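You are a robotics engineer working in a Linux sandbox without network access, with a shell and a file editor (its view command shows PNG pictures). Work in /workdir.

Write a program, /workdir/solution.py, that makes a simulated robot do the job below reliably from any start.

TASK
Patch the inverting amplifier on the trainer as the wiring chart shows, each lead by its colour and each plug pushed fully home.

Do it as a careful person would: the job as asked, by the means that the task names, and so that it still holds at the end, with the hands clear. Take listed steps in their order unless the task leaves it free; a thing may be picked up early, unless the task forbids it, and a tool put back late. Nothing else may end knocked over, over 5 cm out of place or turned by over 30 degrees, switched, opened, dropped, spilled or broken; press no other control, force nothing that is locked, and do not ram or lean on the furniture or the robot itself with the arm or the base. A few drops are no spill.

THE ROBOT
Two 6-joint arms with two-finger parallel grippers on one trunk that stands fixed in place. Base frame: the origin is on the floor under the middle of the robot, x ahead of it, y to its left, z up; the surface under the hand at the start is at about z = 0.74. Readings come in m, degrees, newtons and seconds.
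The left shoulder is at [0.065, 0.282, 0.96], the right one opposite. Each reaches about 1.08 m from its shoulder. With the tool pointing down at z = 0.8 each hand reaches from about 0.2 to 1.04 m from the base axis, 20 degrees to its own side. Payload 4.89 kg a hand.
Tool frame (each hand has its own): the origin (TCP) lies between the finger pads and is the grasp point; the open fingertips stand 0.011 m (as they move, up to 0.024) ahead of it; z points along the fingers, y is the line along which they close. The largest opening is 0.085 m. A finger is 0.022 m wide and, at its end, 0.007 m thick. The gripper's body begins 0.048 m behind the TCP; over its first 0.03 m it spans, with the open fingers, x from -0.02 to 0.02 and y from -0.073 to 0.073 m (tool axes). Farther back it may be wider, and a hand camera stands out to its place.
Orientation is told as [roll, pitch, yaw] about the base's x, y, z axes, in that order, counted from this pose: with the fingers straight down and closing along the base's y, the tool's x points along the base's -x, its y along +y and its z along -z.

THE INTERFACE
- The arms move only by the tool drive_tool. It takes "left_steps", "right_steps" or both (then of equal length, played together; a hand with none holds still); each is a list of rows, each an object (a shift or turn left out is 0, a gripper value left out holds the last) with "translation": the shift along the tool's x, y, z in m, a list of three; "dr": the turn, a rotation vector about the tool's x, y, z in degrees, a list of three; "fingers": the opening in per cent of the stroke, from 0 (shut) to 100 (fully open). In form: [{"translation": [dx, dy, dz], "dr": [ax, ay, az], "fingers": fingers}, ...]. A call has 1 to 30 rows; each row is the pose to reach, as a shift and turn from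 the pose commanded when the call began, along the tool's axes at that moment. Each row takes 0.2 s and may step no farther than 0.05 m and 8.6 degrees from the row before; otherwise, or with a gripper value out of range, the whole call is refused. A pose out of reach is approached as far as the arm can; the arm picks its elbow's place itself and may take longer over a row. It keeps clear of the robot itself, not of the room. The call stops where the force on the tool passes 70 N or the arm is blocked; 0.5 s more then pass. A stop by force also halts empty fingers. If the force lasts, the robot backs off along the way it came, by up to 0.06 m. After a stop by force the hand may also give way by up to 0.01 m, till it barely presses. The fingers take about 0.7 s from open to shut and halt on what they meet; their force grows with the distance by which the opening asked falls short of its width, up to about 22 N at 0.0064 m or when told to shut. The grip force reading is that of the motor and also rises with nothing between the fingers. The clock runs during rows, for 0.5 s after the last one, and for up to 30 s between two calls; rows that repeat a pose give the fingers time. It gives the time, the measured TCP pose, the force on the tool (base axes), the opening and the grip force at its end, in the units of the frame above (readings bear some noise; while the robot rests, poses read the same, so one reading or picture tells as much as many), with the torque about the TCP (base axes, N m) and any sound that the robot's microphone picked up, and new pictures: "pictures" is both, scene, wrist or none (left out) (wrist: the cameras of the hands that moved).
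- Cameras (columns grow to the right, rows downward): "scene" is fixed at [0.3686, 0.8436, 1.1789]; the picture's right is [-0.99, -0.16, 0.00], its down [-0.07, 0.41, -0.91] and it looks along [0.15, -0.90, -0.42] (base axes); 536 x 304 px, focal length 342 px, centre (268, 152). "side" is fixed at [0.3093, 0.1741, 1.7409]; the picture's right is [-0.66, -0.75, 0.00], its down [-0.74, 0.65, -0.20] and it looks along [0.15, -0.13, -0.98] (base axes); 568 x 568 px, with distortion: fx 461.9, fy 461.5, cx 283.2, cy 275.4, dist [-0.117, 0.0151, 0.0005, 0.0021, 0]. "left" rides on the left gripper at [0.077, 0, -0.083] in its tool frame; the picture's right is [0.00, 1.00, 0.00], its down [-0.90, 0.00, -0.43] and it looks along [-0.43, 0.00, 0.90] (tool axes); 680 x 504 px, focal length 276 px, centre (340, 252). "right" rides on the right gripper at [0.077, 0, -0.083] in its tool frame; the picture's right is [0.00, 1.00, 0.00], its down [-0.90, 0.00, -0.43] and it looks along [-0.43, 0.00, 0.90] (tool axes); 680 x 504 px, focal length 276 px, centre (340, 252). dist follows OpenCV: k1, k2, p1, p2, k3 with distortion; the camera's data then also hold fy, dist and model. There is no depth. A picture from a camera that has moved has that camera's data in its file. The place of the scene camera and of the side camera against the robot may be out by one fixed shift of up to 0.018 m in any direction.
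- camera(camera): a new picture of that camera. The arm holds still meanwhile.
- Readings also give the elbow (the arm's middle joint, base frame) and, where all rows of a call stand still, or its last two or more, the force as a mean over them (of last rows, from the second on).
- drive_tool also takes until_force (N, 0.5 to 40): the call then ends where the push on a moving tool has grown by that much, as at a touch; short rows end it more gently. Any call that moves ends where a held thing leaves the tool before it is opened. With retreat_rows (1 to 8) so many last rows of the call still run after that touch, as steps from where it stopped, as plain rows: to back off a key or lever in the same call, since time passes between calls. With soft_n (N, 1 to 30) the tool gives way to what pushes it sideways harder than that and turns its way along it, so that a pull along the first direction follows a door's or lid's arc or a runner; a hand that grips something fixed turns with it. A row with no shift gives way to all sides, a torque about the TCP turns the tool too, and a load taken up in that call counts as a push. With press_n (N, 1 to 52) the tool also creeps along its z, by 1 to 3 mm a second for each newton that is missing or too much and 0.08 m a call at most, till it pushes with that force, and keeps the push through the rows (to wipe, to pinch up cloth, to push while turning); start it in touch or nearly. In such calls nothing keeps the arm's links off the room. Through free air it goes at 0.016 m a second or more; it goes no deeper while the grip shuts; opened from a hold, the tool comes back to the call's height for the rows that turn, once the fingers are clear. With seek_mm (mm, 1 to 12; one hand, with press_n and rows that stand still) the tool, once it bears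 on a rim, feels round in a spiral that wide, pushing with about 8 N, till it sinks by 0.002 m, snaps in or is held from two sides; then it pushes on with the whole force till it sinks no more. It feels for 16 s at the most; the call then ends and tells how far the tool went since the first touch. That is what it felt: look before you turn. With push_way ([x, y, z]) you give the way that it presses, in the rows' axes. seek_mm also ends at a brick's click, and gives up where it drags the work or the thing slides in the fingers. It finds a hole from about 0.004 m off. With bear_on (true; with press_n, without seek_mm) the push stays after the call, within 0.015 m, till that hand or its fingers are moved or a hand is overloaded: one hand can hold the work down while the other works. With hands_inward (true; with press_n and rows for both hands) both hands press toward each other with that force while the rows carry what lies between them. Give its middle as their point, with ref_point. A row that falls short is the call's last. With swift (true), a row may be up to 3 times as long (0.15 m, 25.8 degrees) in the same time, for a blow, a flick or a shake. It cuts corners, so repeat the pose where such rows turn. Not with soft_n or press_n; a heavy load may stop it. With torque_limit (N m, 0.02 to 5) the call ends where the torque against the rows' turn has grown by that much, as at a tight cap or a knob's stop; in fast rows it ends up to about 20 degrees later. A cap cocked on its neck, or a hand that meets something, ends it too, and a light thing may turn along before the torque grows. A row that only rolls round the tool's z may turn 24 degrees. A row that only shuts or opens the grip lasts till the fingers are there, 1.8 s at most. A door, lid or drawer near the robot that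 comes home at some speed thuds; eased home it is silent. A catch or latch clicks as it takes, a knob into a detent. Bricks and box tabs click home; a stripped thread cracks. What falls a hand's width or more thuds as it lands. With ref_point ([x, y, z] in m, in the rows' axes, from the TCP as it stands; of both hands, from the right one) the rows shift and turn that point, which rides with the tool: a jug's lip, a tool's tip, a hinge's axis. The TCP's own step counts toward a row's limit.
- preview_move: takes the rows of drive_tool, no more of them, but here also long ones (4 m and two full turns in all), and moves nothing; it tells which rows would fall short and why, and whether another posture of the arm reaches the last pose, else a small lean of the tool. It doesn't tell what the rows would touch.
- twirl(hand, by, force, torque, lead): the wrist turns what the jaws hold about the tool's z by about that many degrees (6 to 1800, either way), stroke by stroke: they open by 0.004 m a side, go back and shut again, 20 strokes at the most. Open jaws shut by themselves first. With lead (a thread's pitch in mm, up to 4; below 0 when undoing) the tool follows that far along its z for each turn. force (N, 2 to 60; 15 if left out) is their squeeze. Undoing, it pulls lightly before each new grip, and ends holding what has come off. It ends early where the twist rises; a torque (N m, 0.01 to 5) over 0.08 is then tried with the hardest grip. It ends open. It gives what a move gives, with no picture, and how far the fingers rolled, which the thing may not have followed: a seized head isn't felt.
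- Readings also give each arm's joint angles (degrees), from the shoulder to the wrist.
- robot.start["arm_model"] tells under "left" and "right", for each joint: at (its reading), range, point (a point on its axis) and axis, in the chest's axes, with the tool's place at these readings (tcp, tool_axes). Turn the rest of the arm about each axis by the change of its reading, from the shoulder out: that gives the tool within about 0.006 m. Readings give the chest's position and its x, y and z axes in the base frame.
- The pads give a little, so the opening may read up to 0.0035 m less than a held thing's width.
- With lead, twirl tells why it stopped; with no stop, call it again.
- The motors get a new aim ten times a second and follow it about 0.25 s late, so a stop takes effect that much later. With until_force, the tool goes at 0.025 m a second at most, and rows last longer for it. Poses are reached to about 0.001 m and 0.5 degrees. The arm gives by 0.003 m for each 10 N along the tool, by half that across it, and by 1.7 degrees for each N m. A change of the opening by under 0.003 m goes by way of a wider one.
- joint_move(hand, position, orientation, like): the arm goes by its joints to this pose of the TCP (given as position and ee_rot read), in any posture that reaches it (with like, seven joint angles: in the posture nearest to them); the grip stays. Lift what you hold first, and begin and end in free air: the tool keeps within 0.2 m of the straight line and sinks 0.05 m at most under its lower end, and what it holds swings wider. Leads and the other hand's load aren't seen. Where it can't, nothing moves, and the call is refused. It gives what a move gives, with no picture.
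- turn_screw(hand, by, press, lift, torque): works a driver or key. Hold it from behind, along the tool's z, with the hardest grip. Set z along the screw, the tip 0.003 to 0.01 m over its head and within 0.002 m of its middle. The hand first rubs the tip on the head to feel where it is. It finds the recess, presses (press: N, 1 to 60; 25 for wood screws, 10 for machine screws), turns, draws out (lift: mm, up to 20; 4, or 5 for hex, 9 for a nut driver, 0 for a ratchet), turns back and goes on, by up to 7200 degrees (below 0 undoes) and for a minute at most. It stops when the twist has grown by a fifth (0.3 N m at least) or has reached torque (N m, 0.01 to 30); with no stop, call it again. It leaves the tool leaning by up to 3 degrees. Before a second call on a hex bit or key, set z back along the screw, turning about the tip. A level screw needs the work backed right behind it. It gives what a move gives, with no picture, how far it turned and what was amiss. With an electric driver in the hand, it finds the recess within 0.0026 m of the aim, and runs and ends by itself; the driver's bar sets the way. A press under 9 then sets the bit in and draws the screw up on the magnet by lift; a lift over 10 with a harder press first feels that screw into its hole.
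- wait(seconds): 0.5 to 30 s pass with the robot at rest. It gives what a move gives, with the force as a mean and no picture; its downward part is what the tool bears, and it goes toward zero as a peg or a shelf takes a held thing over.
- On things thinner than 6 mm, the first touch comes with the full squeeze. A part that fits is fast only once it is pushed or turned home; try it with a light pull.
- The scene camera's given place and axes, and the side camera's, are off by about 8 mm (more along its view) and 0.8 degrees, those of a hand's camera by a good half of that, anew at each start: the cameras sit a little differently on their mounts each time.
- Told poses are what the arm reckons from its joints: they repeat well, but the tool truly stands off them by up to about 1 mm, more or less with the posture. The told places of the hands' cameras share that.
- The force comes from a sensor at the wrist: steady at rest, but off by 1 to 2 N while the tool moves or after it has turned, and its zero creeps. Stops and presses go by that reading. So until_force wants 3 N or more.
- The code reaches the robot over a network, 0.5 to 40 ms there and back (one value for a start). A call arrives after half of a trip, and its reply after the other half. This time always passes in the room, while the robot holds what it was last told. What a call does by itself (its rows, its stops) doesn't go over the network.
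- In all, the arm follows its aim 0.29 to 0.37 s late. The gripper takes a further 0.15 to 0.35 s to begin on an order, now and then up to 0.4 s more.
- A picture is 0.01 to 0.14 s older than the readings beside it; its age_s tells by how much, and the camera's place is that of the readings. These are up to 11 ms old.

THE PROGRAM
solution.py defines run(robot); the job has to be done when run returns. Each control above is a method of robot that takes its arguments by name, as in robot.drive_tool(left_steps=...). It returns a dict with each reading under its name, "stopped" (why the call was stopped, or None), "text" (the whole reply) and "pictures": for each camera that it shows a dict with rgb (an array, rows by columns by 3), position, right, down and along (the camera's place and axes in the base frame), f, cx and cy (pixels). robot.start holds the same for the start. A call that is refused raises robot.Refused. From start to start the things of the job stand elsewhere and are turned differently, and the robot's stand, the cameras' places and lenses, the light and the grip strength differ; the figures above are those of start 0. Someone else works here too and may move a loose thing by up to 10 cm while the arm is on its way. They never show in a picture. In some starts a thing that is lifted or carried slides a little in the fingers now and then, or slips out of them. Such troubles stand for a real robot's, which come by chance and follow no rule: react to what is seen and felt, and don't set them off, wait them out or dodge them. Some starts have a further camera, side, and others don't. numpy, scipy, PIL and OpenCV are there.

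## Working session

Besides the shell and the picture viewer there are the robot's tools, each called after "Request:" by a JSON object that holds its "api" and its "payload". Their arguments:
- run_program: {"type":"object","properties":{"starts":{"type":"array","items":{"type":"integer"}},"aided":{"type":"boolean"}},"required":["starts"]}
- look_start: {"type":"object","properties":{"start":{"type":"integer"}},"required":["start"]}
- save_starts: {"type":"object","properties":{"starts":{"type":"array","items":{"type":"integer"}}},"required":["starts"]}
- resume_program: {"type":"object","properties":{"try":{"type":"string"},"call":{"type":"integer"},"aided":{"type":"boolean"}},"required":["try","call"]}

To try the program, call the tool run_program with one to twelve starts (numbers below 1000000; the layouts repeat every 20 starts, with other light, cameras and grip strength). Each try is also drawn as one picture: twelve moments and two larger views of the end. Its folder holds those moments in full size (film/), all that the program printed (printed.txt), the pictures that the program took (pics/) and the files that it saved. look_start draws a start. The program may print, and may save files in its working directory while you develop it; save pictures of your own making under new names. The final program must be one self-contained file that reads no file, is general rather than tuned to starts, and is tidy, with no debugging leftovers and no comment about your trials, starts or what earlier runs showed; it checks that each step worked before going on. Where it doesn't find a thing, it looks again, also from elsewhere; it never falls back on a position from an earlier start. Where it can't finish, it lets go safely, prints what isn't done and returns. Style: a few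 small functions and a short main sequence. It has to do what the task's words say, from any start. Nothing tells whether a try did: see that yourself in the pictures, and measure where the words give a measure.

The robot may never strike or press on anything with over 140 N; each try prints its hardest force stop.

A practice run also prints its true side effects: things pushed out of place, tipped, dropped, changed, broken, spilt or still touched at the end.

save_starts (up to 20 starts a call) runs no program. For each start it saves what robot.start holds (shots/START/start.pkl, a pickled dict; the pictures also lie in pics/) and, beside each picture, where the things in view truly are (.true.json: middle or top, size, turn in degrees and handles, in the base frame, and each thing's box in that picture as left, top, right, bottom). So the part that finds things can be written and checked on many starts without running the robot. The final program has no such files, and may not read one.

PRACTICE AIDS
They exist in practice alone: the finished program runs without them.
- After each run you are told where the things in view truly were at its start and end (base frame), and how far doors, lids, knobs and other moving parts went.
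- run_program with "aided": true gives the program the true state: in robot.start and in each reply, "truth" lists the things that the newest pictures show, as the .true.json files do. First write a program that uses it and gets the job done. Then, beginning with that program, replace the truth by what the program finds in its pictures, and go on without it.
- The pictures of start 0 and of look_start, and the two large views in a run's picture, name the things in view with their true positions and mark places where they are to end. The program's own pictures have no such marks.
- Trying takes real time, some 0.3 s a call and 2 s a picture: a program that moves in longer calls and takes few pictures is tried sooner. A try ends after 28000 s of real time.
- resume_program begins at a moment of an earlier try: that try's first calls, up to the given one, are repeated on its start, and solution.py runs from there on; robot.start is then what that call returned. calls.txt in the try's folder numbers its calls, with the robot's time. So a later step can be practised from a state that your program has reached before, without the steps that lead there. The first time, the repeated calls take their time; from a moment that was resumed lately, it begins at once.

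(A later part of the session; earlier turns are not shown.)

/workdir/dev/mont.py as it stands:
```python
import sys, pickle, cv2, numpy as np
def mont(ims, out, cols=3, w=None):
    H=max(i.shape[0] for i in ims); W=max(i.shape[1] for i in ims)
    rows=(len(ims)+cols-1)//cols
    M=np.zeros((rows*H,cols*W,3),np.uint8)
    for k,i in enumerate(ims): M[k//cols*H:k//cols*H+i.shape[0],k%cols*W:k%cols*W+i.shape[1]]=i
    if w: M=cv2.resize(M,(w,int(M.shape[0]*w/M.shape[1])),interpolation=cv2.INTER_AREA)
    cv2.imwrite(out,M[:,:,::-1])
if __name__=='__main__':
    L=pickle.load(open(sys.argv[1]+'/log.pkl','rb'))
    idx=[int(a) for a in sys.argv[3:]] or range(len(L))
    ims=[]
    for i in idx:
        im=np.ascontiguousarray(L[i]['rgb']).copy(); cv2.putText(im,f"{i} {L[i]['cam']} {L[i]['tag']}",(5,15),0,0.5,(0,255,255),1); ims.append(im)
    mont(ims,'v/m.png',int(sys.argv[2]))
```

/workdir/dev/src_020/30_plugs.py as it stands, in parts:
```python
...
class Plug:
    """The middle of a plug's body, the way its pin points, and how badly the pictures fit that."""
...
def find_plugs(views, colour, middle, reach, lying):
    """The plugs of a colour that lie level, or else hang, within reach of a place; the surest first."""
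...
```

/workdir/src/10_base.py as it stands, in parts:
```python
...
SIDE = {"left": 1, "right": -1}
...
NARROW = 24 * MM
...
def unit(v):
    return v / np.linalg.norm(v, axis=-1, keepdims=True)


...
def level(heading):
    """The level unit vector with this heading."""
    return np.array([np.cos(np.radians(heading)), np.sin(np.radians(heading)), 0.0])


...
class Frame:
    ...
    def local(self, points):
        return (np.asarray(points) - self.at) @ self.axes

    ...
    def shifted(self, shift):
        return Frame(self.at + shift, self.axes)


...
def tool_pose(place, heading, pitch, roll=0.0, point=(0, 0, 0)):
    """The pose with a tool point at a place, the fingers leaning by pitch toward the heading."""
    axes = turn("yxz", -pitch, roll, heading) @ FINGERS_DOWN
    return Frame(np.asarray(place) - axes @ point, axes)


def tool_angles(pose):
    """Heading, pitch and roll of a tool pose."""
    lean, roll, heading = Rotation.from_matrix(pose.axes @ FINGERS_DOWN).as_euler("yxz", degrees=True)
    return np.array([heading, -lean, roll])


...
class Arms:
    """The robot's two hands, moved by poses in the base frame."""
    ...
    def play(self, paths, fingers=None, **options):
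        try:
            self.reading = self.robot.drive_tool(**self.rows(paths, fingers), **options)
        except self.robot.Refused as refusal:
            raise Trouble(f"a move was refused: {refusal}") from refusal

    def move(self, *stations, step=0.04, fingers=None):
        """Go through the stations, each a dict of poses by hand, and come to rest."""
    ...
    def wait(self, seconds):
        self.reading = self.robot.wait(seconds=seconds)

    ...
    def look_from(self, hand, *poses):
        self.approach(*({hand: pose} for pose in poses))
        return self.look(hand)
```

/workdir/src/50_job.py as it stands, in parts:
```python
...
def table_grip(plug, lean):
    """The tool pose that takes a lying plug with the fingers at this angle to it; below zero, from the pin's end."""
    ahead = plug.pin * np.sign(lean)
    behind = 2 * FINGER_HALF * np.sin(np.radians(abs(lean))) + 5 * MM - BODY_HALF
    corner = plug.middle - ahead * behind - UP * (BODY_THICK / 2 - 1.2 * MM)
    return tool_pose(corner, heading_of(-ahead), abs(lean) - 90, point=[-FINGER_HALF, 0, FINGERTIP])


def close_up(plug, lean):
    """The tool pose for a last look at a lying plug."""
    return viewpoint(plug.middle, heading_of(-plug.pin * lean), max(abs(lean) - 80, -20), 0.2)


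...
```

```bash
cd /workdir && ls runs | tail -20; ./cl.sh 021_start5 260 268 300; cat cl.sh lg.sh; cat dev/stat.py
```

```text
019_start34
019_start35
019_start36
019_start37
019_start38
020_start21
020_start22
020_start28
020_start30
020_start31
020_start33
020_start34
020_start39
021_start0
021_start12
021_start17
021_start3
021_start4
021_start5
022_start5
[260] t582 l [0.5919, 0.3858, 0.8225] F[5.1, -3.7, 0.6] w0.0239 
[261] pic 76 left
[261] > find_plugs [[V76], black, [0.5861 0.2922 0.745 ], [0.008 0.008 0. ], True]
[261] < find_plugs [P([0.5867 0.292 0.745 ] [-0.105 -0.994 0. ] d0.19)] cpu0.3
[261] > straddle [., left, F([0.5886 0.3099 0.764 ] z[-0.09 -0.81 -0.57] h-96.0), [-0.105 -0.9945 0. ], 0.0012]
[262] t584 l [0.5893, 0.3101, 0.8147] F[4.1, -4.4, -1.2] w0.0239 
[263] t585 l [0.5884, 0.3091, 0.7832] F[4.2, -4.4, -0.5] w0.0239 
[264] t587 l [0.5879, 0.3098, 0.7642] F[0.1, 0.2, 0.1] w0.0239 {'until_force': 5} 
[264] < straddle False cpu0.0
[265] t588 l [0.8635, 0.4657, 0.9759] F[-5.2, 3.5, 31.0] w0.0 the force on the tool passed its limit at 894 N (the readings are from after the stop) {'stops so far': '1, the hardest at 894 N'}
[266] t594 l [0.8308, 0.4387, 1.1541] F[-2.4, 1.3, 2.4] w0.0 {'stops so far': '1, the hardest at 894 N'}
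[266] ! pick_up Trouble('the fingers did not get the plug')
[266] ! patch Trouble('the fingers did not get the plug')
[266] TROUBLE black the fingers did not get the plug
[266] > patch [., black]
[266] > pick_up [., black]
[267] t601 l [0.56, 0.3811, 0.9976] F[1.1, 1.6, 1.7] w0.0 | r [0.5597, -0.3485, 0.998] F[4.2, 0.1, -0.5] w0.0239 {'stops so far': '1, the hardest at 894 N'}
[268] pic 77 left
[268] > find_plugs [[V77], black, [0.5598 0.016 0.795 ], [0.2 0.2 0. ], True]
[268] < find_plugs [] cpu4.3
[268] > find_plugs [[V77], black, [0.5598 0.296 0.745 ], [0.38 0.26 0. ], True]
[268] < find_plugs [P([0.4054 0.3635 0.745 ] [-0.625 0.78 0. ] d0.23)] cpu7.6
#!/bin/bash
# cl.sh RUN FROM TO [width]: log lines of a range of calls
awk -F'[][]' -v a=$2 -v b=$3 '$2>=a && $2<=b' /workdir/runs/$1/log.txt | grep -vE "refit_panel|> push|< push|None cpu" | sed 's/stopped in row . (.* hand)://; s/the \(left\|right\) tool went since the first touch//; s/it sank and bears again, or is held from two sides/sank/; s/  */ /g; s/drive //; s/the force on the tool changed by as much as was asked; the commanded pose now lies on the row.s line, as far along as the tool got/FORCE/' | cut -c1-${4:-260}
#!/bin/bash
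# lg.sh RUN PATTERN [width]
grep -E "$2" /workdir/runs/$1/log.txt | cut -c1-${3:-170} | sed 's/  */ /g; s/\[ /[/g; s/ cpu[0-9.]*//'
import sys,re,glob,numpy as np
np.set_printoptions(precision=1,suppress=True,linewidth=200)
A=[];SP=[];LO=[];W=[];rounds=[]
for d in sorted(glob.glob('/workdir/runs/%s_*'%sys.argv[1])):
    L=open(d+'/log.txt').read(); n=d.split('_start')[1]
    notes=[l[:110] for l in L.splitlines() if re.search('TROUBLE|hook|< straddle True|Traceback',l)]
    notes+=['reach:%d'%len(re.findall('drive.*out of reach',L))]*bool(re.findall('drive.*out of reach',L))
    notes+=['stop@'+m for m in re.findall(r'\[(\d+)\] +drive(?!.*press_n).*stopped in row',L)]
    notes+=[m[1]+'@'+m[0] for m in re.findall(r"\[(\d+)\] +drive.*'heard': '((?!snap')[^']*)'",L)]
    col=None
    for l in L.splitlines():
        m=re.search(r'> patch \[., (\w+)',l); col=m.group(1) if m else col
        m=re.search(r'\[(\d+)\].*INHAND (\w+) (\w+) ax/lat/face \[(.*)\]',l)
        if m:
            v=np.array(m.group(4).split(),float)
            if m.group(3)=='new':
                A.append(v)
                if abs(v).max()>4: notes.append(f'inhand@{m.group(1)} {col} {v}')
        m=re.search(r'\[(\d+)\] spring (\S+) sank (\S+) push (\S+) rest (\S+)',l)
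        if m:
            v=np.array(m.groups()[1:],float); SP.append(v)
            if v[0]>0.75 or v[1]>1.5 or v[2]<17 or abs(v[3])>4: notes.append(f'press@{m.group(1)} {col} {v}')
        m=re.search(r'\[(\d+)\] low (\S+)',l)
        if m:
            LO.append(float(m.group(2)))
            if abs(LO[-1])>3.4: notes.append(f'low@{m.group(1)} {col} {LO[-1]}')
    for b in re.findall(r'> spot_hanging.*?[<!] +spot_hanging',L,re.S): rounds.append(b.count('< find_plugs')//2)
    print(n,'share',re.findall(r'shares (.{4})',L),re.findall(r'real (\d+)',L),*notes,sep=' | ')
for name,a in (('inhand',A),('spring',SP),('low',LO)):
    if a: print(name,len(a),*np.percentile(a,[0,5,50,95,100],axis=0).round(1))
print('rounds',np.bincount(rounds))
```

```bash
cd /workdir && cat > solution.py <<'EOF'
def run(robot):
    r = robot.start
    print(r['left_position'], r['left_ee_rot'], r['left_force'], r['left_grip_width'])
    for w in (20, 16, 13, 10, 7, 3, 0):
        r = robot.drive_tool(left_steps=[{"translation":[0,0,0],"dr":[0,0,0],"fingers": w/85*100}] * 2)
        print(w, r['clock'], r['left_position'], r['left_force'], r['left_grip_width'], r['left_grasp_force'], r['stopped'])
    robot.camera(camera='left')
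EOF
```

```text
(no output)
```

Request:
{"api": "resume_program", "payload": {"try": "021_start5", "call": 264}}

```text
start 5: the program ran to its end; ended at 597 s after 8 calls; force stops 0; side effects: tr black lead a is still touched; picture: runs/023_start5/film.png
truly, at the start (base frame, m): red patch lead middle [0.64, -0.324, 0.742]; red patch plug middle [0.622, -0.223, 0.745], turned 92.0 degrees; red patch plug middle [0.662, -0.224, 0.745], turned 91.0 degrees; blue patch lead middle [0.483, 0.352, 0.744]; blue patch plug middle [0.499, 0.253, 0.745], turned -165.0 degrees; blue patch plug middle [0.537, 0.261, 0.745], turned 149.0 degrees; black patch lead middle [0.609, 0.389, 0.742]; black patch plug middle [0.586, 0.288, 0.745], turned 78.0 degrees; black patch plug middle [0.626, 0.287, 0.745], turned 96.0 degrees; yellow patch lead middle [0.425, 0.369, 0.743]; yellow patch plug middle [0.391, 0.27, 0.745], turned 98.0 degrees; yellow patch plug middle [0.427, 0.27, 0.745], turned -101.0 degrees; green patch lead middle [0.583, -0.306, 0.742]; green patch plug middle [0.548, -0.209, 0.745], turned 89.0 degrees; green patch plug middle [0.588, -0.203, 0.745], turned 106.0 degrees; orange patch lead middle [0.675, 0.399, 0.742]
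truly, at the end (base frame, m): red patch lead middle [0.666, -0.308, 0.75]; red patch plug middle [0.673, -0.331, 0.745], turned 134.0 degrees; red patch plug middle [0.586, -0.295, 0.745], turned -48.0 degrees; blue patch lead middle [0.652, 0.065, 0.831]; blue patch plug middle [0.585, 0.141, 0.8], turned 134.0 degrees; blue patch plug middle [0.63, -0.029, 0.8], turned -105.0 degrees; black patch lead middle [0.61, 0.389, 0.742]; black patch plug middle [0.586, 0.288, 0.745], turned 163.0 degrees; black patch plug middle [0.626, 0.287, 0.745], turned 96.0 degrees; yellow patch lead middle [0.478, 0.325, 0.743]; yellow patch plug middle [0.388, 0.278, 0.747], turned -166.0 degrees; yellow patch plug middle [0.412, 0.26, 0.745], turned 58.0 degrees; green patch lead middle [0.584, -0.305, 0.742]; green patch plug middle [0.548, -0.209, 0.745], turned 82.0 degrees; green patch plug middle [0.587, -0.203, 0.745], turned 10.0 degrees; orange patch lead middle [0.675, 0.399, 0.742]
[0.588, 0.3096, 0.7643] [0.0, 55.1, 84.1] [0.1, 0.2, 0.1] 0.0239
20 588.6 [0.588, 0.3096, 0.7643] [0.1, -0.1, -0.1] 0.02 0.0 None
16 590.6 [0.588, 0.3096, 0.7644] [0.0, 0.2, 0.1] 0.0164 0.1 None
13 592.4 [0.588, 0.3096, 0.7644] [0.0, -0.1, -0.1] 0.0131 0.0 None
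10 593.5 [0.588, 0.3097, 0.7645] [0.1, -0.1, 0.4] 0.0112 1.7 None
7 594.8 [0.588, 0.3097, 0.7645] [-0.1, 0.1, -0.1] 0.0112 13.4 None
3 596.3 [0.588, 0.3097, 0.7645] [0.1, 0.1, -0.1] 0.0108 22.8 None
0 597.4 [0.588, 0.3097, 0.7645] [0.2, 0.1, -0.3] 0.0108 22.5 None
```

```bash
cd /workdir && cat > solution.py <<'EOF'
def run(robot):
    r = robot.start
    r = robot.drive_tool(left_steps=[{"translation":[0,0.0001,0],"dr":[0,0,0]}] * 2)
    for w in (0,):
        r = robot.drive_tool(left_steps=[{"translation":[0,0,0],"dr":[0,0,0],"fingers": w/85*100}] * 3)
        print(w, r['clock'], r['left_position'], r['left_force'], r['left_grip_width'], r['left_grasp_force'], r['stopped'])
EOF
```

```text
(no output)
```

Request:
{"api": "resume_program", "payload": {"try": "021_start5", "call": 264}}

```text
start 5: the program ran to its end; ended at 590 s after 2 calls; force stops 0; side effects: tr black lead a is still touched; picture: runs/024_start5/film.png
truly, at the start (base frame, m): red patch lead middle [0.64, -0.324, 0.742]; red patch plug middle [0.622, -0.223, 0.745], turned 92.0 degrees; red patch plug middle [0.662, -0.224, 0.745], turned 91.0 degrees; blue patch lead middle [0.483, 0.352, 0.744]; blue patch plug middle [0.499, 0.253, 0.745], turned -165.0 degrees; blue patch plug middle [0.537, 0.261, 0.745], turned 149.0 degrees; black patch lead middle [0.609, 0.389, 0.742]; black patch plug middle [0.586, 0.288, 0.745], turned 78.0 degrees; black patch plug middle [0.626, 0.287, 0.745], turned 96.0 degrees; yellow patch lead middle [0.425, 0.369, 0.743]; yellow patch plug middle [0.391, 0.27, 0.745], turned 98.0 degrees; yellow patch plug middle [0.427, 0.27, 0.745], turned -101.0 degrees; green patch lead middle [0.583, -0.306, 0.742]; green patch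 plug middle [0.548, -0.209, 0.745], turned 89.0 degrees; green patch plug middle [0.588, -0.203, 0.745], turned 106.0 degrees; orange patch lead middle [0.675, 0.399, 0.742]
truly, at the end (base frame, m): red patch lead middle [0.666, -0.308, 0.75]; red patch plug middle [0.673, -0.331, 0.745], turned 134.0 degrees; red patch plug middle [0.586, -0.295, 0.745], turned -48.0 degrees; blue patch lead middle [0.652, 0.065, 0.831]; blue patch plug middle [0.585, 0.141, 0.8], turned 134.0 degrees; blue patch plug middle [0.63, -0.029, 0.8], turned -105.0 degrees; black patch lead middle [0.61, 0.389, 0.742]; black patch plug middle [0.586, 0.289, 0.745], turned 36.0 degrees; black patch plug middle [0.626, 0.287, 0.745], turned 96.0 degrees; yellow patch lead middle [0.478, 0.325, 0.743]; yellow patch plug middle [0.388, 0.278, 0.747], turned -166.0 degrees; yellow patch plug middle [0.412, 0.26, 0.745], turned 58.0 degrees; green patch lead middle [0.584, -0.305, 0.742]; green patch plug middle [0.548, -0.209, 0.745], turned 82.0 degrees; green patch plug middle [0.587, -0.203, 0.745], turned 10.0 degrees; orange patch lead middle [0.675, 0.399, 0.742]
0 589.8 [0.588, 0.3096, 0.7643] [0.2, -0.2, 0.3] 0.0112 31.1 None
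```

```bash
cd /workdir && cat > dev/stress.py <<'EOF'
def run(robot):
    arms = Arms(robot); rng = np.random.default_rng(SEED)
    home = arms.pose('left'); mid = np.array([0.586, 0.291, 0.745])
    h, p, r = tool_angles(home); point = home.local(mid)
    import time; t0 = time.time(); W = []; G = []
    for i in range(COUNT):
        pose = tool_pose(mid + rng.uniform(-1, 1, 3) * [0.0015, 0.001, 0.0005], h + rng.uniform(-5, 5), p, r, point)
        arms.play({'left': [pose] * 2})
        z = {"translation": [0, 0, 0]}
        arms.reading = robot.drive_tool(left_steps=[{**z, 'fingers': w / 85 * 100} for w in STAGES])
        q = arms.reading; W.append(q['left_grip_width']); G.append(q['left_grasp_force'])
        if q['stopped'] or not 0.009 < W[-1] < 0.013 or np.linalg.norm(q['left_force']) > 8:
            print(i, q['left_position'], q['left_force'], W[-1], q['stopped'])
            if q['stopped'] or W[-1] < 0.009: break
        arms.play({'left': [arms.pose('left')]}, NARROW)
    print(i, time.time() - t0, np.percentile(W, [0, 50, 100]), np.percentile(G, [0, 50, 100]))
EOF
(cat src/10_base.py; echo 'SEED=1; COUNT=600; STAGES=(0,0,0)'; cat dev/stress.py) > solution.py
```

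```text
(no output)
```

Request:
{"api": "resume_program", "payload": {"try": "021_start5", "call": 264}}

```text
start 5: the program crashed; ended at 868 s after 199 calls; force stops 0; side effects: none; picture: runs/025_start5/film.png
truly, at the start (base frame, m): red patch lead middle [0.64, -0.324, 0.742]; red patch plug middle [0.622, -0.223, 0.745], turned 92.0 degrees; red patch plug middle [0.662, -0.224, 0.745], turned 91.0 degrees; blue patch lead middle [0.483, 0.352, 0.744]; blue patch plug middle [0.499, 0.253, 0.745], turned -165.0 degrees; blue patch plug middle [0.537, 0.261, 0.745], turned 149.0 degrees; black patch lead middle [0.609, 0.389, 0.742]; black patch plug middle [0.586, 0.288, 0.745], turned 78.0 degrees; black patch plug middle [0.626, 0.287, 0.745], turned 96.0 degrees; yellow patch lead middle [0.425, 0.369, 0.743]; yellow patch plug middle [0.391, 0.27, 0.745], turned 98.0 degrees; yellow patch plug middle [0.427, 0.27, 0.745], turned -101.0 degrees; green patch lead middle [0.583, -0.306, 0.742]; green patch plug middle [0.548, -0.209, 0.745], turned 89.0 degrees; green patch plug middle [0.588, -0.203, 0.745], turned 106.0 degrees; orange patch lead middle [0.675, 0.399, 0.742]
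truly, at the end (base frame, m): red patch lead middle [0.666, -0.308, 0.75]; red patch plug middle [0.673, -0.331, 0.745], turned 134.0 degrees; red patch plug middle [0.586, -0.295, 0.745], turned -48.0 degrees; blue patch lead middle [0.652, 0.065, 0.831]; blue patch plug middle [0.585, 0.141, 0.8], turned 134.0 degrees; blue patch plug middle [0.63, -0.029, 0.8], turned -105.0 degrees; black patch lead middle [0.61, 0.387, 0.742]; black patch plug middle [0.584, 0.285, 0.745], turned 76.0 degrees; black patch plug middle [0.626, 0.287, 0.745], turned 94.0 degrees; yellow patch lead middle [0.478, 0.325, 0.743]; yellow patch plug middle [0.388, 0.278, 0.747], turned -166.0 degrees; yellow patch plug middle [0.412, 0.26, 0.745], turned 58.0 degrees; green patch lead middle [0.584, -0.305, 0.742]; green patch plug middle [0.548, -0.209, 0.745], turned 82.0 degrees; green patch plug middle [0.587, -0.203, 0.745], turned 10.0 degrees; orange patch lead middle [0.675, 0.399, 0.742]
Traceback (most recent call last):
  File "solution.py", line 255, in play
    self.reading = self.robot.drive_tool(**self.rows(paths, fingers), **options)
                   ~~~~~~~~~~~~~~~~~~~~~^^^^^^^^^^^^^^^^^^^^^^^^^^^^^^^^^^^^^^^^
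Refused: row 1 steps farther than a row can; nothing moved

The above exception was the direct cause of the following exception:

Traceback (most recent call last):
  File "solution.py", line 319, in run
    arms.play({'left': [pose] * 2})
    ~~~~~~~~~^^^^^^^^^^^^^^^^^^^^^^
  File "solution.py", line 257, in play
    raise Trouble(f"a move was refused: {refusal}") from refusal
<run_path>.Trouble: a move was refused: row 1 steps farther than a row can; nothing moved
```

```bash
cd /workdir && python - <<'EOF'
import pickle
S=pickle.load(open('runs/021_start5/state.pkl','rb'))
d=pickle.loads(S[264]); open('dev/st264.py','w').write('MOUNT=%r\nWHITE=%r\n'%(d['mount'],d['white']))
EOF
cat > dev/stress.py <<'EOF'
def run(robot):
    arms = Arms(robot); rng = np.random.default_rng(SEED)
    arms.mount_error = {h: np.array(v) for h, v in MOUNT.items()}; arms.white = {h: np.array(v) for h, v in WHITE.items()}
    plug = Plug(np.array([0.5867, 0.292, 0.745]), np.array([-0.105, -0.994, 0.]))
    home = table_grip(plug, 35); first = plug
    h, p, r = tool_angles(home); point = home.local(plug.middle)
    import time; t0 = time.time(); W = []; G = []
    for i in range(COUNT):
        if i % 30 == 29:
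            view = arms.look_from('left', arms.pose('left').shifted(UP * 0.04), close_up(plug, 35))
            plug = next(e for e in find_plugs([view], 'black', plug.middle, np.array([0.008, 0.008, 0]), True) if e.pin @ plug.pin > 0.9)
            g = table_grip(plug, 35); arms.move({'left': g.shifted(UP * 0.04)}); arms.move({'left': g}, step=0.01)
        pose = tool_pose(plug.middle + rng.uniform(-1, 1, 3) * [0.0015, 0.001, 0.0005], h + rng.uniform(-4, 4), p, r, point)
        arms.move({'left': pose})
        z = {"translation": [0, 0, 0]}
        arms.reading = robot.drive_tool(left_steps=[{**z, 'fingers': w / 85 * 100} for w in STAGES])
        q = arms.reading; W.append(q['left_grip_width']); G.append(q['left_grasp_force'])
        if q['stopped'] or not 0.009 < W[-1] < 0.013 or np.linalg.norm(q['left_force']) > 8:
            print(i, q['left_position'], q['left_force'], W[-1], q['stopped'])
            if q['stopped'] or W[-1] < 0.008: break
        arms.play({'left': [arms.pose('left')]}, NARROW)
    print(i, time.time() - t0, np.percentile(W, [0, 50, 100]), np.percentile(G, [0, 50, 100]), plug.middle)
EOF
mk() { (cat src/*.py dev/st264.py; echo "$1"; cat dev/stress.py) > solution.py; }; mk 'SEED=2; COUNT=700; STAGES=(0,0,0)'
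```

```text
(no output)
```

Request:
{"api": "resume_program", "payload": {"try": "021_start5", "call": 264}}

```text
start 5: the program ran to its end; ended at 3694 s after 2192 calls; force stops 0; side effects: none; picture: runs/026_start5/film.png
truly, at the start (base frame, m): red patch lead middle [0.64, -0.324, 0.742]; red patch plug middle [0.622, -0.223, 0.745], turned 92.0 degrees; red patch plug middle [0.662, -0.224, 0.745], turned 91.0 degrees; blue patch lead middle [0.483, 0.352, 0.744]; blue patch plug middle [0.499, 0.253, 0.745], turned -165.0 degrees; blue patch plug middle [0.537, 0.261, 0.745], turned 149.0 degrees; black patch lead middle [0.609, 0.389, 0.742]; black patch plug middle [0.586, 0.288, 0.745], turned 78.0 degrees; black patch plug middle [0.626, 0.287, 0.745], turned 96.0 degrees; yellow patch lead middle [0.425, 0.369, 0.743]; yellow patch plug middle [0.391, 0.27, 0.745], turned 98.0 degrees; yellow patch plug middle [0.427, 0.27, 0.745], turned -101.0 degrees; green patch lead middle [0.583, -0.306, 0.742]; green patch plug middle [0.548, -0.209, 0.745], turned 89.0 degrees; green patch plug middle [0.588, -0.203, 0.745], turned 106.0 degrees; orange patch lead middle [0.675, 0.399, 0.742]
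truly, at the end (base frame, m): red patch lead middle [0.666, -0.308, 0.75]; red patch plug middle [0.673, -0.331, 0.745], turned 134.0 degrees; red patch plug middle [0.586, -0.295, 0.745], turned -48.0 degrees; blue patch lead middle [0.652, 0.065, 0.831]; blue patch plug middle [0.585, 0.141, 0.8], turned 134.0 degrees; blue patch plug middle [0.63, -0.029, 0.8], turned -105.0 degrees; black patch lead middle [0.612, 0.385, 0.742]; black patch plug middle [0.594, 0.281, 0.745], turned 88.0 degrees; black patch plug middle [0.627, 0.287, 0.745], turned 90.0 degrees; yellow patch lead middle [0.478, 0.325, 0.743]; yellow patch plug middle [0.388, 0.278, 0.747], turned -166.0 degrees; yellow patch plug middle [0.412, 0.26, 0.745], turned 58.0 degrees; green patch lead middle [0.584, -0.305, 0.742]; green patch plug middle [0.548, -0.209, 0.745], turned 82.0 degrees; green patch plug middle [0.587, -0.203, 0.745], turned 10.0 degrees; orange patch lead middle [0.675, 0.399, 0.742]
699 1739.9297142028809 [0.0108 0.0112 0.0112] [29.8 30.8 31.9] [0.59396775 0.28479709 0.745     ]
```

```bash
cd /workdir && cat > solution.py <<'EOF'
def run(robot):
    def p(t, r): print(t, r['clock'], r['left_force'], r['left_grip_width'], r['left_grasp_force'], r['stopped'])
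    def g(*ws): p(ws, robot.drive_tool(left_steps=[{"translation":[0,0,0],"dr":[0,0,0],"fingers": w/85*100} for w in ws]))
    g(10,10,0,0); p('wait', robot.wait(seconds=2)); g(24)
    g(0,0,0); p('wait', robot.wait(seconds=2)); g(24)
    g(10,10,10); g(0,0,0); p('wait', robot.wait(seconds=2)); g(24)
    g(14,14,14); g(10,10,10); g(0,0,0); p('wait', robot.wait(seconds=2)); g(24)
    g(14,10,5,0); p('wait', robot.wait(seconds=2)); g(24)
    g(14,14,14); g(0,0,0); p('wait', robot.wait(seconds=2)); g(24)
EOF
```

```text
(no output)
```

Request:
{"api": "resume_program", "payload": {"try": "021_start5", "call": 264}}

```text
start 5: the program ran to its end; ended at 628 s after 22 calls; force stops 0; side effects: none; picture: runs/027_start5/film.png
truly, at the start (base frame, m): red patch lead middle [0.64, -0.324, 0.742]; red patch plug middle [0.622, -0.223, 0.745], turned 92.0 degrees; red patch plug middle [0.662, -0.224, 0.745], turned 91.0 degrees; blue patch lead middle [0.483, 0.352, 0.744]; blue patch plug middle [0.499, 0.253, 0.745], turned -165.0 degrees; blue patch plug middle [0.537, 0.261, 0.745], turned 149.0 degrees; black patch lead middle [0.609, 0.389, 0.742]; black patch plug middle [0.586, 0.288, 0.745], turned 78.0 degrees; black patch plug middle [0.626, 0.287, 0.745], turned 96.0 degrees; yellow patch lead middle [0.425, 0.369, 0.743]; yellow patch plug middle [0.391, 0.27, 0.745], turned 98.0 degrees; yellow patch plug middle [0.427, 0.27, 0.745], turned -101.0 degrees; green patch lead middle [0.583, -0.306, 0.742]; green patch plug middle [0.548, -0.209, 0.745], turned 89.0 degrees; green patch plug middle [0.588, -0.203, 0.745], turned 106.0 degrees; orange patch lead middle [0.675, 0.399, 0.742]
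truly, at the end (base frame, m): red patch lead middle [0.666, -0.308, 0.75]; red patch plug middle [0.673, -0.331, 0.745], turned 134.0 degrees; red patch plug middle [0.586, -0.295, 0.745], turned -48.0 degrees; blue patch lead middle [0.652, 0.065, 0.831]; blue patch plug middle [0.585, 0.141, 0.8], turned 134.0 degrees; blue patch plug middle [0.63, -0.029, 0.8], turned -105.0 degrees; black patch lead middle [0.61, 0.389, 0.742]; black patch plug middle [0.586, 0.288, 0.745], turned 169.0 degrees; black patch plug middle [0.626, 0.287, 0.745], turned 97.0 degrees; yellow patch lead middle [0.478, 0.325, 0.743]; yellow patch plug middle [0.388, 0.278, 0.747], turned -166.0 degrees; yellow patch plug middle [0.412, 0.26, 0.745], turned 58.0 degrees; green patch lead middle [0.584, -0.305, 0.742]; green patch plug middle [0.548, -0.209, 0.745], turned 82.0 degrees; green patch plug middle [0.587, -0.203, 0.745], turned 10.0 degrees; orange patch lead middle [0.675, 0.399, 0.742]
(10, 10, 0, 0) 589.3 [0.1, 0.2, 0.1] 0.0108 25.7 None
wait 591.8 [0.2, -0.3, -0.1] 0.0108 26.0 None
(24,) 593.1 [0.1, -0.1, -0.1] 0.0239 0.0 None
(0, 0, 0) 595.0 [0.1, 0.0, 0.1] 0.0108 30.9 None
wait 597.6 [0.1, -0.2, 0.1] 0.0108 30.5 None
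(24,) 598.9 [0.3, -0.1, 0.0] 0.0239 0.0 None
(10, 10, 10) 600.6 [0.2, 0.0, -0.4] 0.0112 2.6 None
(0, 0, 0) 602.1 [0.3, -0.1, -0.2] 0.0112 30.7 None
wait 604.6 [0.0, 0.0, -0.4] 0.0112 30.9 None
(24,) 605.9 [0.0, -0.1, -0.1] 0.0239 0.1 None
(14, 14, 14) 607.6 [0.0, 0.0, -0.3] 0.014 0.1 None
(10, 10, 10) 608.9 [-0.2, 0.2, -0.4] 0.0112 2.7 None
(0, 0, 0) 610.6 [-0.2, 0.2, -0.2] 0.0108 30.7 None
wait 613.1 [-0.1, 0.1, -0.3] 0.0108 30.6 None
(24,) 614.5 [-0.1, 0.1, -0.3] 0.0239 0.0 None
(14, 10, 5, 0) 616.4 [0.0, 0.2, -0.2] 0.0108 27.9 None
wait 618.9 [-0.1, 0.2, -0.1] 0.0108 27.8 None
(24,) 620.2 [-0.2, 0.1, -0.1] 0.0239 0.0 None
(14, 14, 14) 621.9 [0.1, 0.2, -0.2] 0.014 0.0 None
(0, 0, 0) 623.8 [0.2, -0.1, -0.1] 0.0112 30.7 None
wait 626.3 [0.0, -0.1, -0.1] 0.0112 30.9 None
(24,) 627.6 [-0.1, -0.2, -0.2] 0.0239 0.0 None
```

```bash
cd /workdir && ./cl.sh 021_start5 70 87 230 | grep -v "pic "; ls runs/021_start5; ./lg.sh 021_start5 "TROUBLE|FAULT|> patch|> put_down" | head -40
```

```text
[70] t136 r [0.6534, -0.2809, 1.1306] F[0.8, 0.2, -0.3] w0.0101 {'right hand out of reach, approached as far as the arm can': 'row 1 (row 1: joint 3 at its end (1 is at the shoulder); short by 0.01 m and 0.0 degrees)'}
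[71] t143 l [0.5218, -0.0651, 1.1474] F[-1.3, 0.7, 0.3] w0.0236 | r [0.595, -0.3255, 1.2019] F[-4.8, -3.2, 2.8] w0.0101 
[72] t145 l [0.5153, -0.2012, 1.1454] F[-2.1, 1.3, 0.5] w0.0236 | r [0.5808, -0.3362, 1.2188] F[-5.6, -4.1, 2.6] w0.0101 
[72] > spot_hanging [., left, red, [ 0.59 -0.2845 0.9302]]
[73] t146 l [0.5153, -0.2013, 1.1454] F[-2.2, 1.0, 0.6] w0.0236 
[76] t153 l [0.5779, -0.2141, 1.1018] F[-3.6, 1.0, -0.7] w0.0236 
[78] t157 l [0.5195, -0.2717, 1.1006] F[0.0, 1.0, 1.4] w0.0236 
[80] t160 l [0.5774, -0.2152, 1.1018] F[-3.2, 0.6, -0.5] w0.0236 
[82] > find_plugs [[V24, V25, V26], red, [ 0.59 -0.2845 0.9302], [0.08 0.08 0.08], False]
[82] < find_plugs [P([ 0.5867 -0.2762 0.9455] [ 0.497 0.471 -0.729] d0.08)] cpu1.1
[82] > find_plugs [[V26, V27, V28], red, [ 0.59 -0.2845 0.9302], [0.08 0.08 0.08], False]
[82] < find_plugs [P([ 0.5867 -0.2763 0.9456] [ 0.496 0.472 -0.729] d0.09)] cpu1.1
[82] < spot_hanging P([ 0.5867 -0.2763 0.9456] [ 0.496 0.472 -0.729] d0.09) cpu2.3
[82] > take_hanging [., left, P([ 0.5867 -0.2763 0.9456] [ 0.496 0.472 -0.729] d0.09)]
[83] t165 l [0.5863, -0.2348, 0.9963] F[-3.9, 2.3, -1.1] w0.0448 
[84] t167 l [0.579, -0.2754, 0.9658] F[-4.2, 2.8, -1.1] w0.0448 
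[85] t169 l [0.5791, -0.2754, 0.9659] F[-4.1, 2.8, -1.3] w0.0 
[86] t170 l [0.5791, -0.2754, 0.9659] F[-4.1, 2.6, -1.2] w0.0239 
[86] ! take_hanging Trouble('the fingers did not get the plug')
[86] ! patch Trouble('the fingers did not get the plug')
[86] TROUBLE red the fingers did not get the plug
[87] t172 l [0.5792, -0.2752, 0.99] F[-0.3, -0.1, -0.7] w0.0239 {'until_force': 20} 
[87] > patch [., red]
[87] > meeting_spot [., {right: P([-0.0058 0. 0.0263] [ 0.574 -0. 0.819] d0.00)}, [ 0.5808 -0.3361 1.2187]]
[87] < meeting_spot [ 0.59 -0.2845 0.9302] cpu0.8
[87] > hang_out [., right, [ 0.59 -0.2845 0.9302]]
calls.txt
film
film.png
log.txt
pics
printed.txt
solution.py
state.pkl
views.pkl
[39] > patch [., red]
[53] FAULT ['right']
[57] TROUBLE red the lead has slipped out of the fingers
[57] > patch [., red]
[86] TROUBLE red the fingers did not get the plug
[87] > patch [., red]
[103] TROUBLE red the fingers did not get the plug
[104] > put_down [.]
[111] > patch [., red]
[139] TROUBLE red the fingers did not get the plug
[144] > patch [., red]
[169] TROUBLE red the fingers did not get the plug
[169] > patch [., red]
[183] TROUBLE red a hand fell short of its aim
[183] > put_down [.]
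[190] > patch [., blue]
[201] FAULT ['left']
[203] TROUBLE blue the lead has slipped out of the fingers
[204] > patch [., blue]
[255] > patch [., black]
[266] TROUBLE black the fingers did not get the plug
[266] > patch [., black]
[290] TROUBLE black the fingers did not get the plug
[291] > patch [., black]
[316] TROUBLE black the fingers did not get the plug
[317] > patch [., black]
[344] TROUBLE black the fingers did not get the plug
[345] > patch [., black]
[366] TROUBLE black no hand can get at the lead
[367] > patch [., black]
[388] TROUBLE black the lead is not to be seen
[389] > patch [., purple]
[417] TROUBLE purple the fingers did not get the plug
[418] > patch [., purple]
[434] TROUBLE purple the fingers did not get the plug
[435] > patch [., purple]
[451] TROUBLE purple the fingers did not get the plug
[452] > put_down [.]
[459] > patch [., purple]
[488] TROUBLE purple the fingers did not get the plug
```

```bash
cd /workdir && python dev/tools.py 021_start5 2 24 25 26 27 && ./cl.sh 021_start5 87 183 200 | grep -E "< spot_hanging|take_hanging|w0.0 |TROUBLE|reach|< choose"
```

```text
[99] < spot_hanging P([ 0.5822 -0.2828 0.9435] [ 0.472 0.546 -0.692] d0.08) cpu3.4
[99] > take_hanging [., left, P([ 0.5822 -0.2828 0.9435] [ 0.472 0.546 -0.692] d0.08)]
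[102] t202 l [0.5761, -0.2814, 0.965] F[-0.2, -0.2, -0.2] w0.0 
[103] ! take_hanging Trouble('the fingers did not get the plug')
[103] TROUBLE red the fingers did not get the plug
[114] < choose_pick [right, P([ 0.6111 -0.2781 0.7452] [-0.073 0.997 0. ] d0.12), 35] cpu0.7
[135] < spot_hanging P([ 0.5598 -0.2944 0.9558] [ 0.068 0.817 -0.573] d0.09) cpu1.6
[135] > take_hanging [., left, P([ 0.5598 -0.2944 0.9558] [ 0.068 0.817 -0.573] d0.09)]
[138] t297 l [0.557, -0.293, 0.9789] F[0.6, -0.2, -0.1] w0.0 
[139] ! take_hanging Trouble('the fingers did not get the plug')
[139] TROUBLE red the fingers did not get the plug
[140] t300 l [0.5571, -0.2931, 0.9801] F[-0.1, 0.1, -0.2] w0.0239 {'until_force': 20} {'left hand out of reach, approached as far as the arm can': 'row 1 (row 1: the arm would meet the other arm; shor
[141] t301 l [0.5571, -0.2931, 0.98] F[0.2, 0.1, -0.1] w0.0239 {'until_force': 4} {'left hand out of reach, approached as far as the arm can': 'row 1 (row 1: the arm would meet the other arm; short by
[165] < spot_hanging P([ 0.5573 -0.301 0.9544] [ 0.07 0.781 -0.62 ] d0.10) cpu4.8
[165] > take_hanging [., left, P([ 0.5573 -0.301 0.9544] [ 0.07 0.781 -0.62 ] d0.10)]
[167] t351 l [0.5538, -0.2942, 0.9809] F[-0.4, 0.3, 0.2] w0.0448 {'left hand out of reach, approached as far as the arm can': 'row 4 (row 4: the arm would meet the other arm; short by 0.009 m and 0.0 
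[168] t353 l [0.5539, -0.2942, 0.9811] F[-0.7, 0.3, 0.2] w0.0 
[169] ! take_hanging Trouble('the fingers did not get the plug')
[169] TROUBLE red the fingers did not get the plug
[181] < spot_hanging P([ 0.5589 -0.3014 0.9544] [ 0.07 0.803 -0.592] d0.10) cpu2.5
[181] > take_hanging [., left, P([ 0.5589 -0.3014 0.9544] [ 0.07 0.803 -0.592] d0.10)]
[183] t381 l [0.5556, -0.2933, 0.9825] F[0.1, 0.0, 0.5] w0.0448 {'left hand out of reach, approached as far as the arm can': 'row 4 (row 4: the arm would meet the other arm; short by 0.011 m and 0.0 d
[183] ! take_hanging FellShort('a hand fell short of its aim')
[183] TROUBLE red a hand fell short of its aim
```

View /workdir/v/m.png

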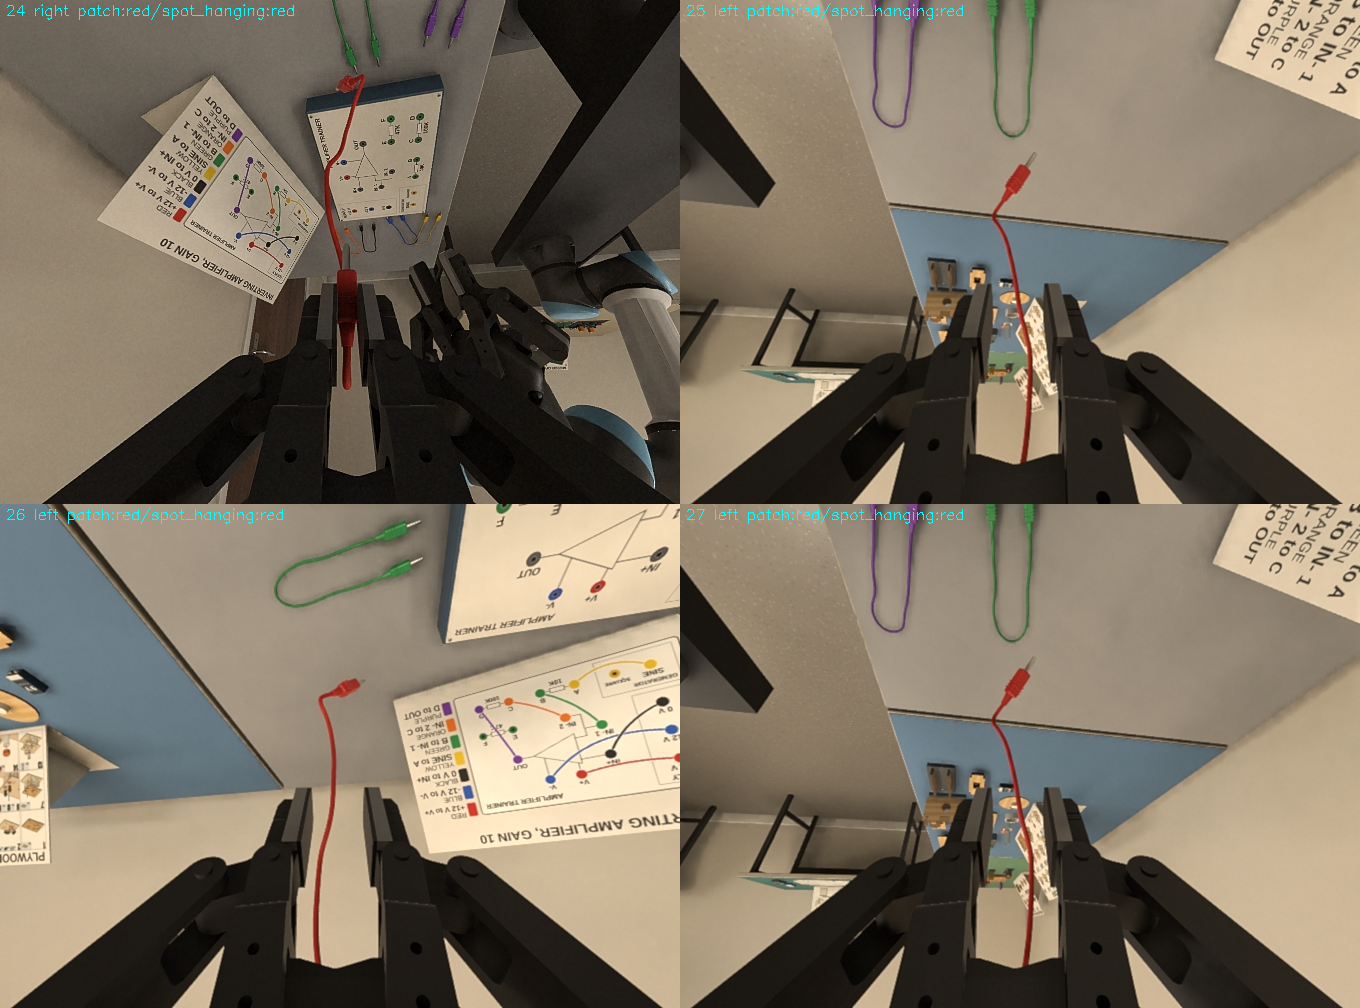

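```bash
cd /workdir && cat > dev/takes.py <<'EOF'
import re,glob,numpy as np,sys
exec(open('/workdir/src/10_base.py').read()); exec(open('/workdir/src/30_plugs.py').read())
R=[]
for d in sorted(glob.glob('/workdir/runs/01[6-9]_*')+glob.glob('/workdir/runs/02[01]_*')):
    try: L=open(d+'/log.txt').read()
    except: continue
    for m in re.finditer(r'\[(\d+)\] > take_hanging \[., (\w+), P\(\[(.*?)\] \[(.*?)\].*?\n(.*?)([<!]) +take_hanging',L,re.S):
        hand=m.group(2); mid=np.array(m.group(3).split(),float); pin=np.array(m.group(4).split(),float)
        dr=re.findall(r'drive t\d+ \w \[(.*?)\] F.*? w(\S+)',m.group(5))
        if not dr: continue
        at=np.array(eval(dr[-1][0])); z=unit(mid-at); h=-SIDE[hand]*80
        R.append((d.split('/')[-1],m.group(1),m.group(6),round(np.degrees(np.arctan2(z@level(h),-z[2]))),round(np.degrees(np.arcsin(z@level(h+90)))),round(np.degrees(np.arccos(-pin[2]))),dr[-1][1]))
print(len(R), np.percentile([r[3] for r in R],[0,2,5,25,50,75,95,100]), np.percentile([r[5] for r in R],[0,50,75,95,98,100]))
for r in R:
    if r[2]=='!' or r[3]<20: print(r)
EOF
python dev/takes.py
```

```text
394 [-11.    12.3   28.65  37.    42.    48.    70.    82.  ] [ 0.    3.   21.75 46.   49.14 65.  ]
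('016_start1', '389', '!', 77, 6, 39, '0.0367')
('016_start1', '583', '!', 61, 18, 40, '0.0241')
('016_start1', '1113', '!', 73, 14, 47, '0.0241')
('016_start14', '446', '!', 47, 15, 22, '0.0')
('016_start14', '461', '!', 49, 16, 22, '0.0')
('016_start2', '382', '!', 82, 4, 46, '0.024')
('016_start2', '418', '!', 82, 4, 45, '0.024')
('016_start2', '447', '!', 68, 18, 40, '0.024')
('021_start0', '63', '<', -11, 4, 0, '0.0')
('021_start0', '204', '!', 16, -1, 42, '0.0451')
('021_start0', '219', '!', 33, -3, 43, '0.0451')
('021_start0', '341', '<', 17, -30, 43, '0.0147')
('021_start17', '63', '<', -10, 4, 3, '0.0')
('021_start17', '338', '<', 15, 3, 19, '0.0112')
('021_start5', '82', '!', 6, 20, 43, '0.0239')
('021_start5', '99', '!', 6, 15, 46, '0.0239')
('021_start5', '135', '!', 5, 6, 55, '0.0239')
('021_start5', '165', '!', 15, 4, 52, '0.0239')
('021_start5', '181', '!', 17, 4, 54, '0.0448')
('021_start5', '413', '!', 36, -1, 0, '0.0')
('021_start5', '430', '!', 34, -2, 0, '0.0')
('021_start5', '447', '!', 34, -1, 0, '0.0')
('021_start5', '484', '!', 34, -1, 3, '0.0')
('021_start5', '501', '!', 34, -2, 0, '0.0')
('021_start5', '518', '!', 36, 0, 3, '0.0')
('021_start5', '618', '!', 37, -1, 3, '0.0')
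('021_start5', '635', '!', 37, -2, 3, '0.0')
('021_start5', '652', '!', 35, -2, 3, '0.0')
('021_start5', '906', '!', 68, -27, 65, '0.0')
('021_start5', '942', '!', 14, 23, 45, '0.0')
('021_start5', '958', '!', 14, 23, 45, '0.0')
('021_start5', '974', '!', 13, 22, 45, '0.0')
('021_start5', '1157', '!', 70, -25, 46, '0.0')
('021_start5', '1174', '!', 70, -22, 46, '0.0')
('021_start5', '1191', '!', 68, -22, 46, '0.0')
('021_start5', '1246', '!', 68, 24, 55, '0.0')
('021_start5', '1263', '!', 69, 26, 52, '0.0')
('021_start5', '1363', '!', 7, -10, 49, '0.0')
('021_start5', '1380', '!', 8, -10, 49, '0.0')
('021_start5', '1397', '!', 8, -10, 50, '0.0')
```

```bash
cd /workdir && ./cl.sh 021_start0 200 245 330 | grep -vE "pic |find_plugs|> meeting" | head -40; ./cl.sh 021_start0 341 350 250 | grep -vE "pic |find_plugs"
```

```text
[200] t440 r [0.4509, 0.3307, 1.1021] F[-1.3, 4.8, 1.6] w0.024 
[202] t444 r [0.5096, 0.2738, 1.1011] F[0.5, -0.3, 0.7] w0.024 
[204] < spot_hanging P([0.5172 0.3382 0.9507] [-0.106 -0.659 -0.745] d0.14) cpu1.8
[204] > take_hanging [., right, P([0.5172 0.3382 0.9507] [-0.106 -0.659 -0.745] d0.14)]
[205] t447 r [0.5097, 0.2981, 1.0013] F[1.1, -1.2, 1.7] w0.0451 
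[206] t449 r [0.5152, 0.3305, 0.9776] F[1.2, -1.0, 1.8] w0.0451 {'right hand out of reach, approached as far as the arm can': 'row 4 (row 4: the arm would meet the other arm; short by 0.009 m and 0.0 degrees)'}
[206] ! take_hanging FellShort('a hand fell short of its aim')
[206] ! patch FellShort('a hand fell short of its aim')
[206] TROUBLE black a hand fell short of its aim
[207] t450 r [0.5152, 0.3306, 0.9907] F[0.4, 0.0, -0.8] w0.0451 {'until_force': 20} 
[207] > patch [., black]
[207] < meeting_spot [0.5216 0.3436 0.9301] cpu0.8
[207] > hang_out [., left, [0.5216 0.3436 0.9301]]
[208] t452 l [0.5126, 0.3956, 1.2183] F[0.3, 1.8, -4.3] w0.0109 
[209] t455 l [0.5124, 0.3953, 1.2171] F[0.2, 2.1, -4.0] w0.0109 | r [0.4477, 0.2594, 1.1456] F[-1.7, 3.1, -1.1] w0.0451 
[209] > spot_hanging [., right, black, [0.5216 0.3436 0.9301]]
[210] t456 r [0.4477, 0.2595, 1.1455] F[-1.7, 3.0, -1.0] w0.024 
[213] t463 r [0.5093, 0.272, 1.1016] F[-0.6, 0.5, -1.3] w0.024 
[215] t466 r [0.4512, 0.3314, 1.1006] F[-2.6, 6.2, -0.1] w0.024 
[217] t470 r [0.5097, 0.2742, 1.1013] F[-0.7, 0.6, -1.2] w0.024 
[219] < spot_hanging P([0.5238 0.3544 0.9444] [ 0.061 -0.685 -0.726] d0.08) cpu2.9
[219] > take_hanging [., right, P([0.5238 0.3544 0.9444] [ 0.061 -0.685 -0.726] d0.08)]
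[220] t475 r [0.5148, 0.3138, 0.995] F[-0.5, -0.5, -0.7] w0.0451 
[221] t476 r [0.5168, 0.3287, 0.9847] F[-0.1, -0.5, -1.2] w0.0451 {'right hand out of reach, approached as far as the arm can': 'row 2 (row 2: the arm would meet the other arm; short by 0.007 m and 0.0 degrees)'}
[221] ! take_hanging FellShort('a hand fell short of its aim')
[221] ! patch FellShort('a hand fell short of its aim')
[221] TROUBLE black a hand fell short of its aim
[221] > put_down [.]
[221] < meeting_spot [0.5216 0.3436 0.9301] cpu0.8
[221] > hang_out [., left, [0.5216 0.3436 0.9301]]
[222] t478 l [0.5125, 0.3951, 1.2172] F[0.2, 2.1, -4.5] w0.0109 
[223] t480 l [0.5123, 0.3953, 1.218] F[0.4, 1.9, -4.6] w0.0109 | r [0.448, 0.2612, 1.1459] F[-1.6, 3.4, -1.2] w0.0451 
[224] t485 r [0.5517, -0.5195, 1.153] F[-1.3, 6.3, 1.7] w0.0451 
[225] t491 l [0.5932, 0.3968, 0.8603] F[0.2, 2.4, -3.9] w0.0109 
[226] t495 l [0.5935, 0.3972, 0.7867] F[-0.5, -0.1, 1.4] w0.0109 {'until_force': 4} FORCE 
[227] t497 l [0.5935, 0.3972, 0.7866] F[-0.2, -0.3, 0.0] w0.0451 
[227] INHAND left CHANGE ax/lat/face [ 3.9 -3.3 3.1]
[228] t506 l [0.5936, 0.3975, 0.9905] F[-0.1, 0.1, -0.4] w0.0451 {'until_force': 4} 
[228] > patch [., black]
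[228] > pick_up [., black]
[341] < spot_hanging P([0.5495 0.3701 0.9509] [ 0.522 -0.437 -0.733] d0.12) cpu2.0
[341] > take_hanging [., right, P([0.5495 0.3701 0.9509] [ 0.522 -0.437 -0.733] d0.12)]
[342] t824 r [0.5298, 0.3217, 0.9902] F[-2.3, -0.3, -2.4] w0.0451 
[343] t826 r [0.5379, 0.3667, 0.9683] F[-2.5, -0.6, -2.2] w0.0451 
[344] t828 r [0.538, 0.3667, 0.9685] F[-2.4, -0.7, -2.1] w0.0147 
[344] > socket_headings [., black]
[344] room 0.011699999999999999 (30, 10)
[345] INHAND right new ax/lat/face [-0.4 -0.7 -0. ]
[345] < socket_headings {left: -15.77, right: 124.2} cpu0.7
[345] > carry_over [., black, {left: -15.77, right: 124.2}]
[346] t834 l [0.4414, 0.1722, 1.0165] F[0.7, 2.2, -10.6] w0.0099 | r [0.5384, 0.082, 1.0175] F[0.3, -1.7, -1.4] w0.0147 
[347] t835 l [0.4425, 0.171, 1.0163] F[0.5, 2.1, -11.4] w0.0099 | r [0.5396, 0.0825, 1.0164] F[0.5, -2.0, -1.3] w0.0147 
[349] SHAPE black [43. 12. 6.] top 41
[350] t842 l [0.4424, 0.172, 0.8627] F[0.0, -0.4, 0.7] w0.0099 | r [0.539, 0.081, 0.862] F[0.2, 0.4, 0.4] w0.0147 {'until_force': 8} 
[350] > insert [., black, left, -15.77]
```

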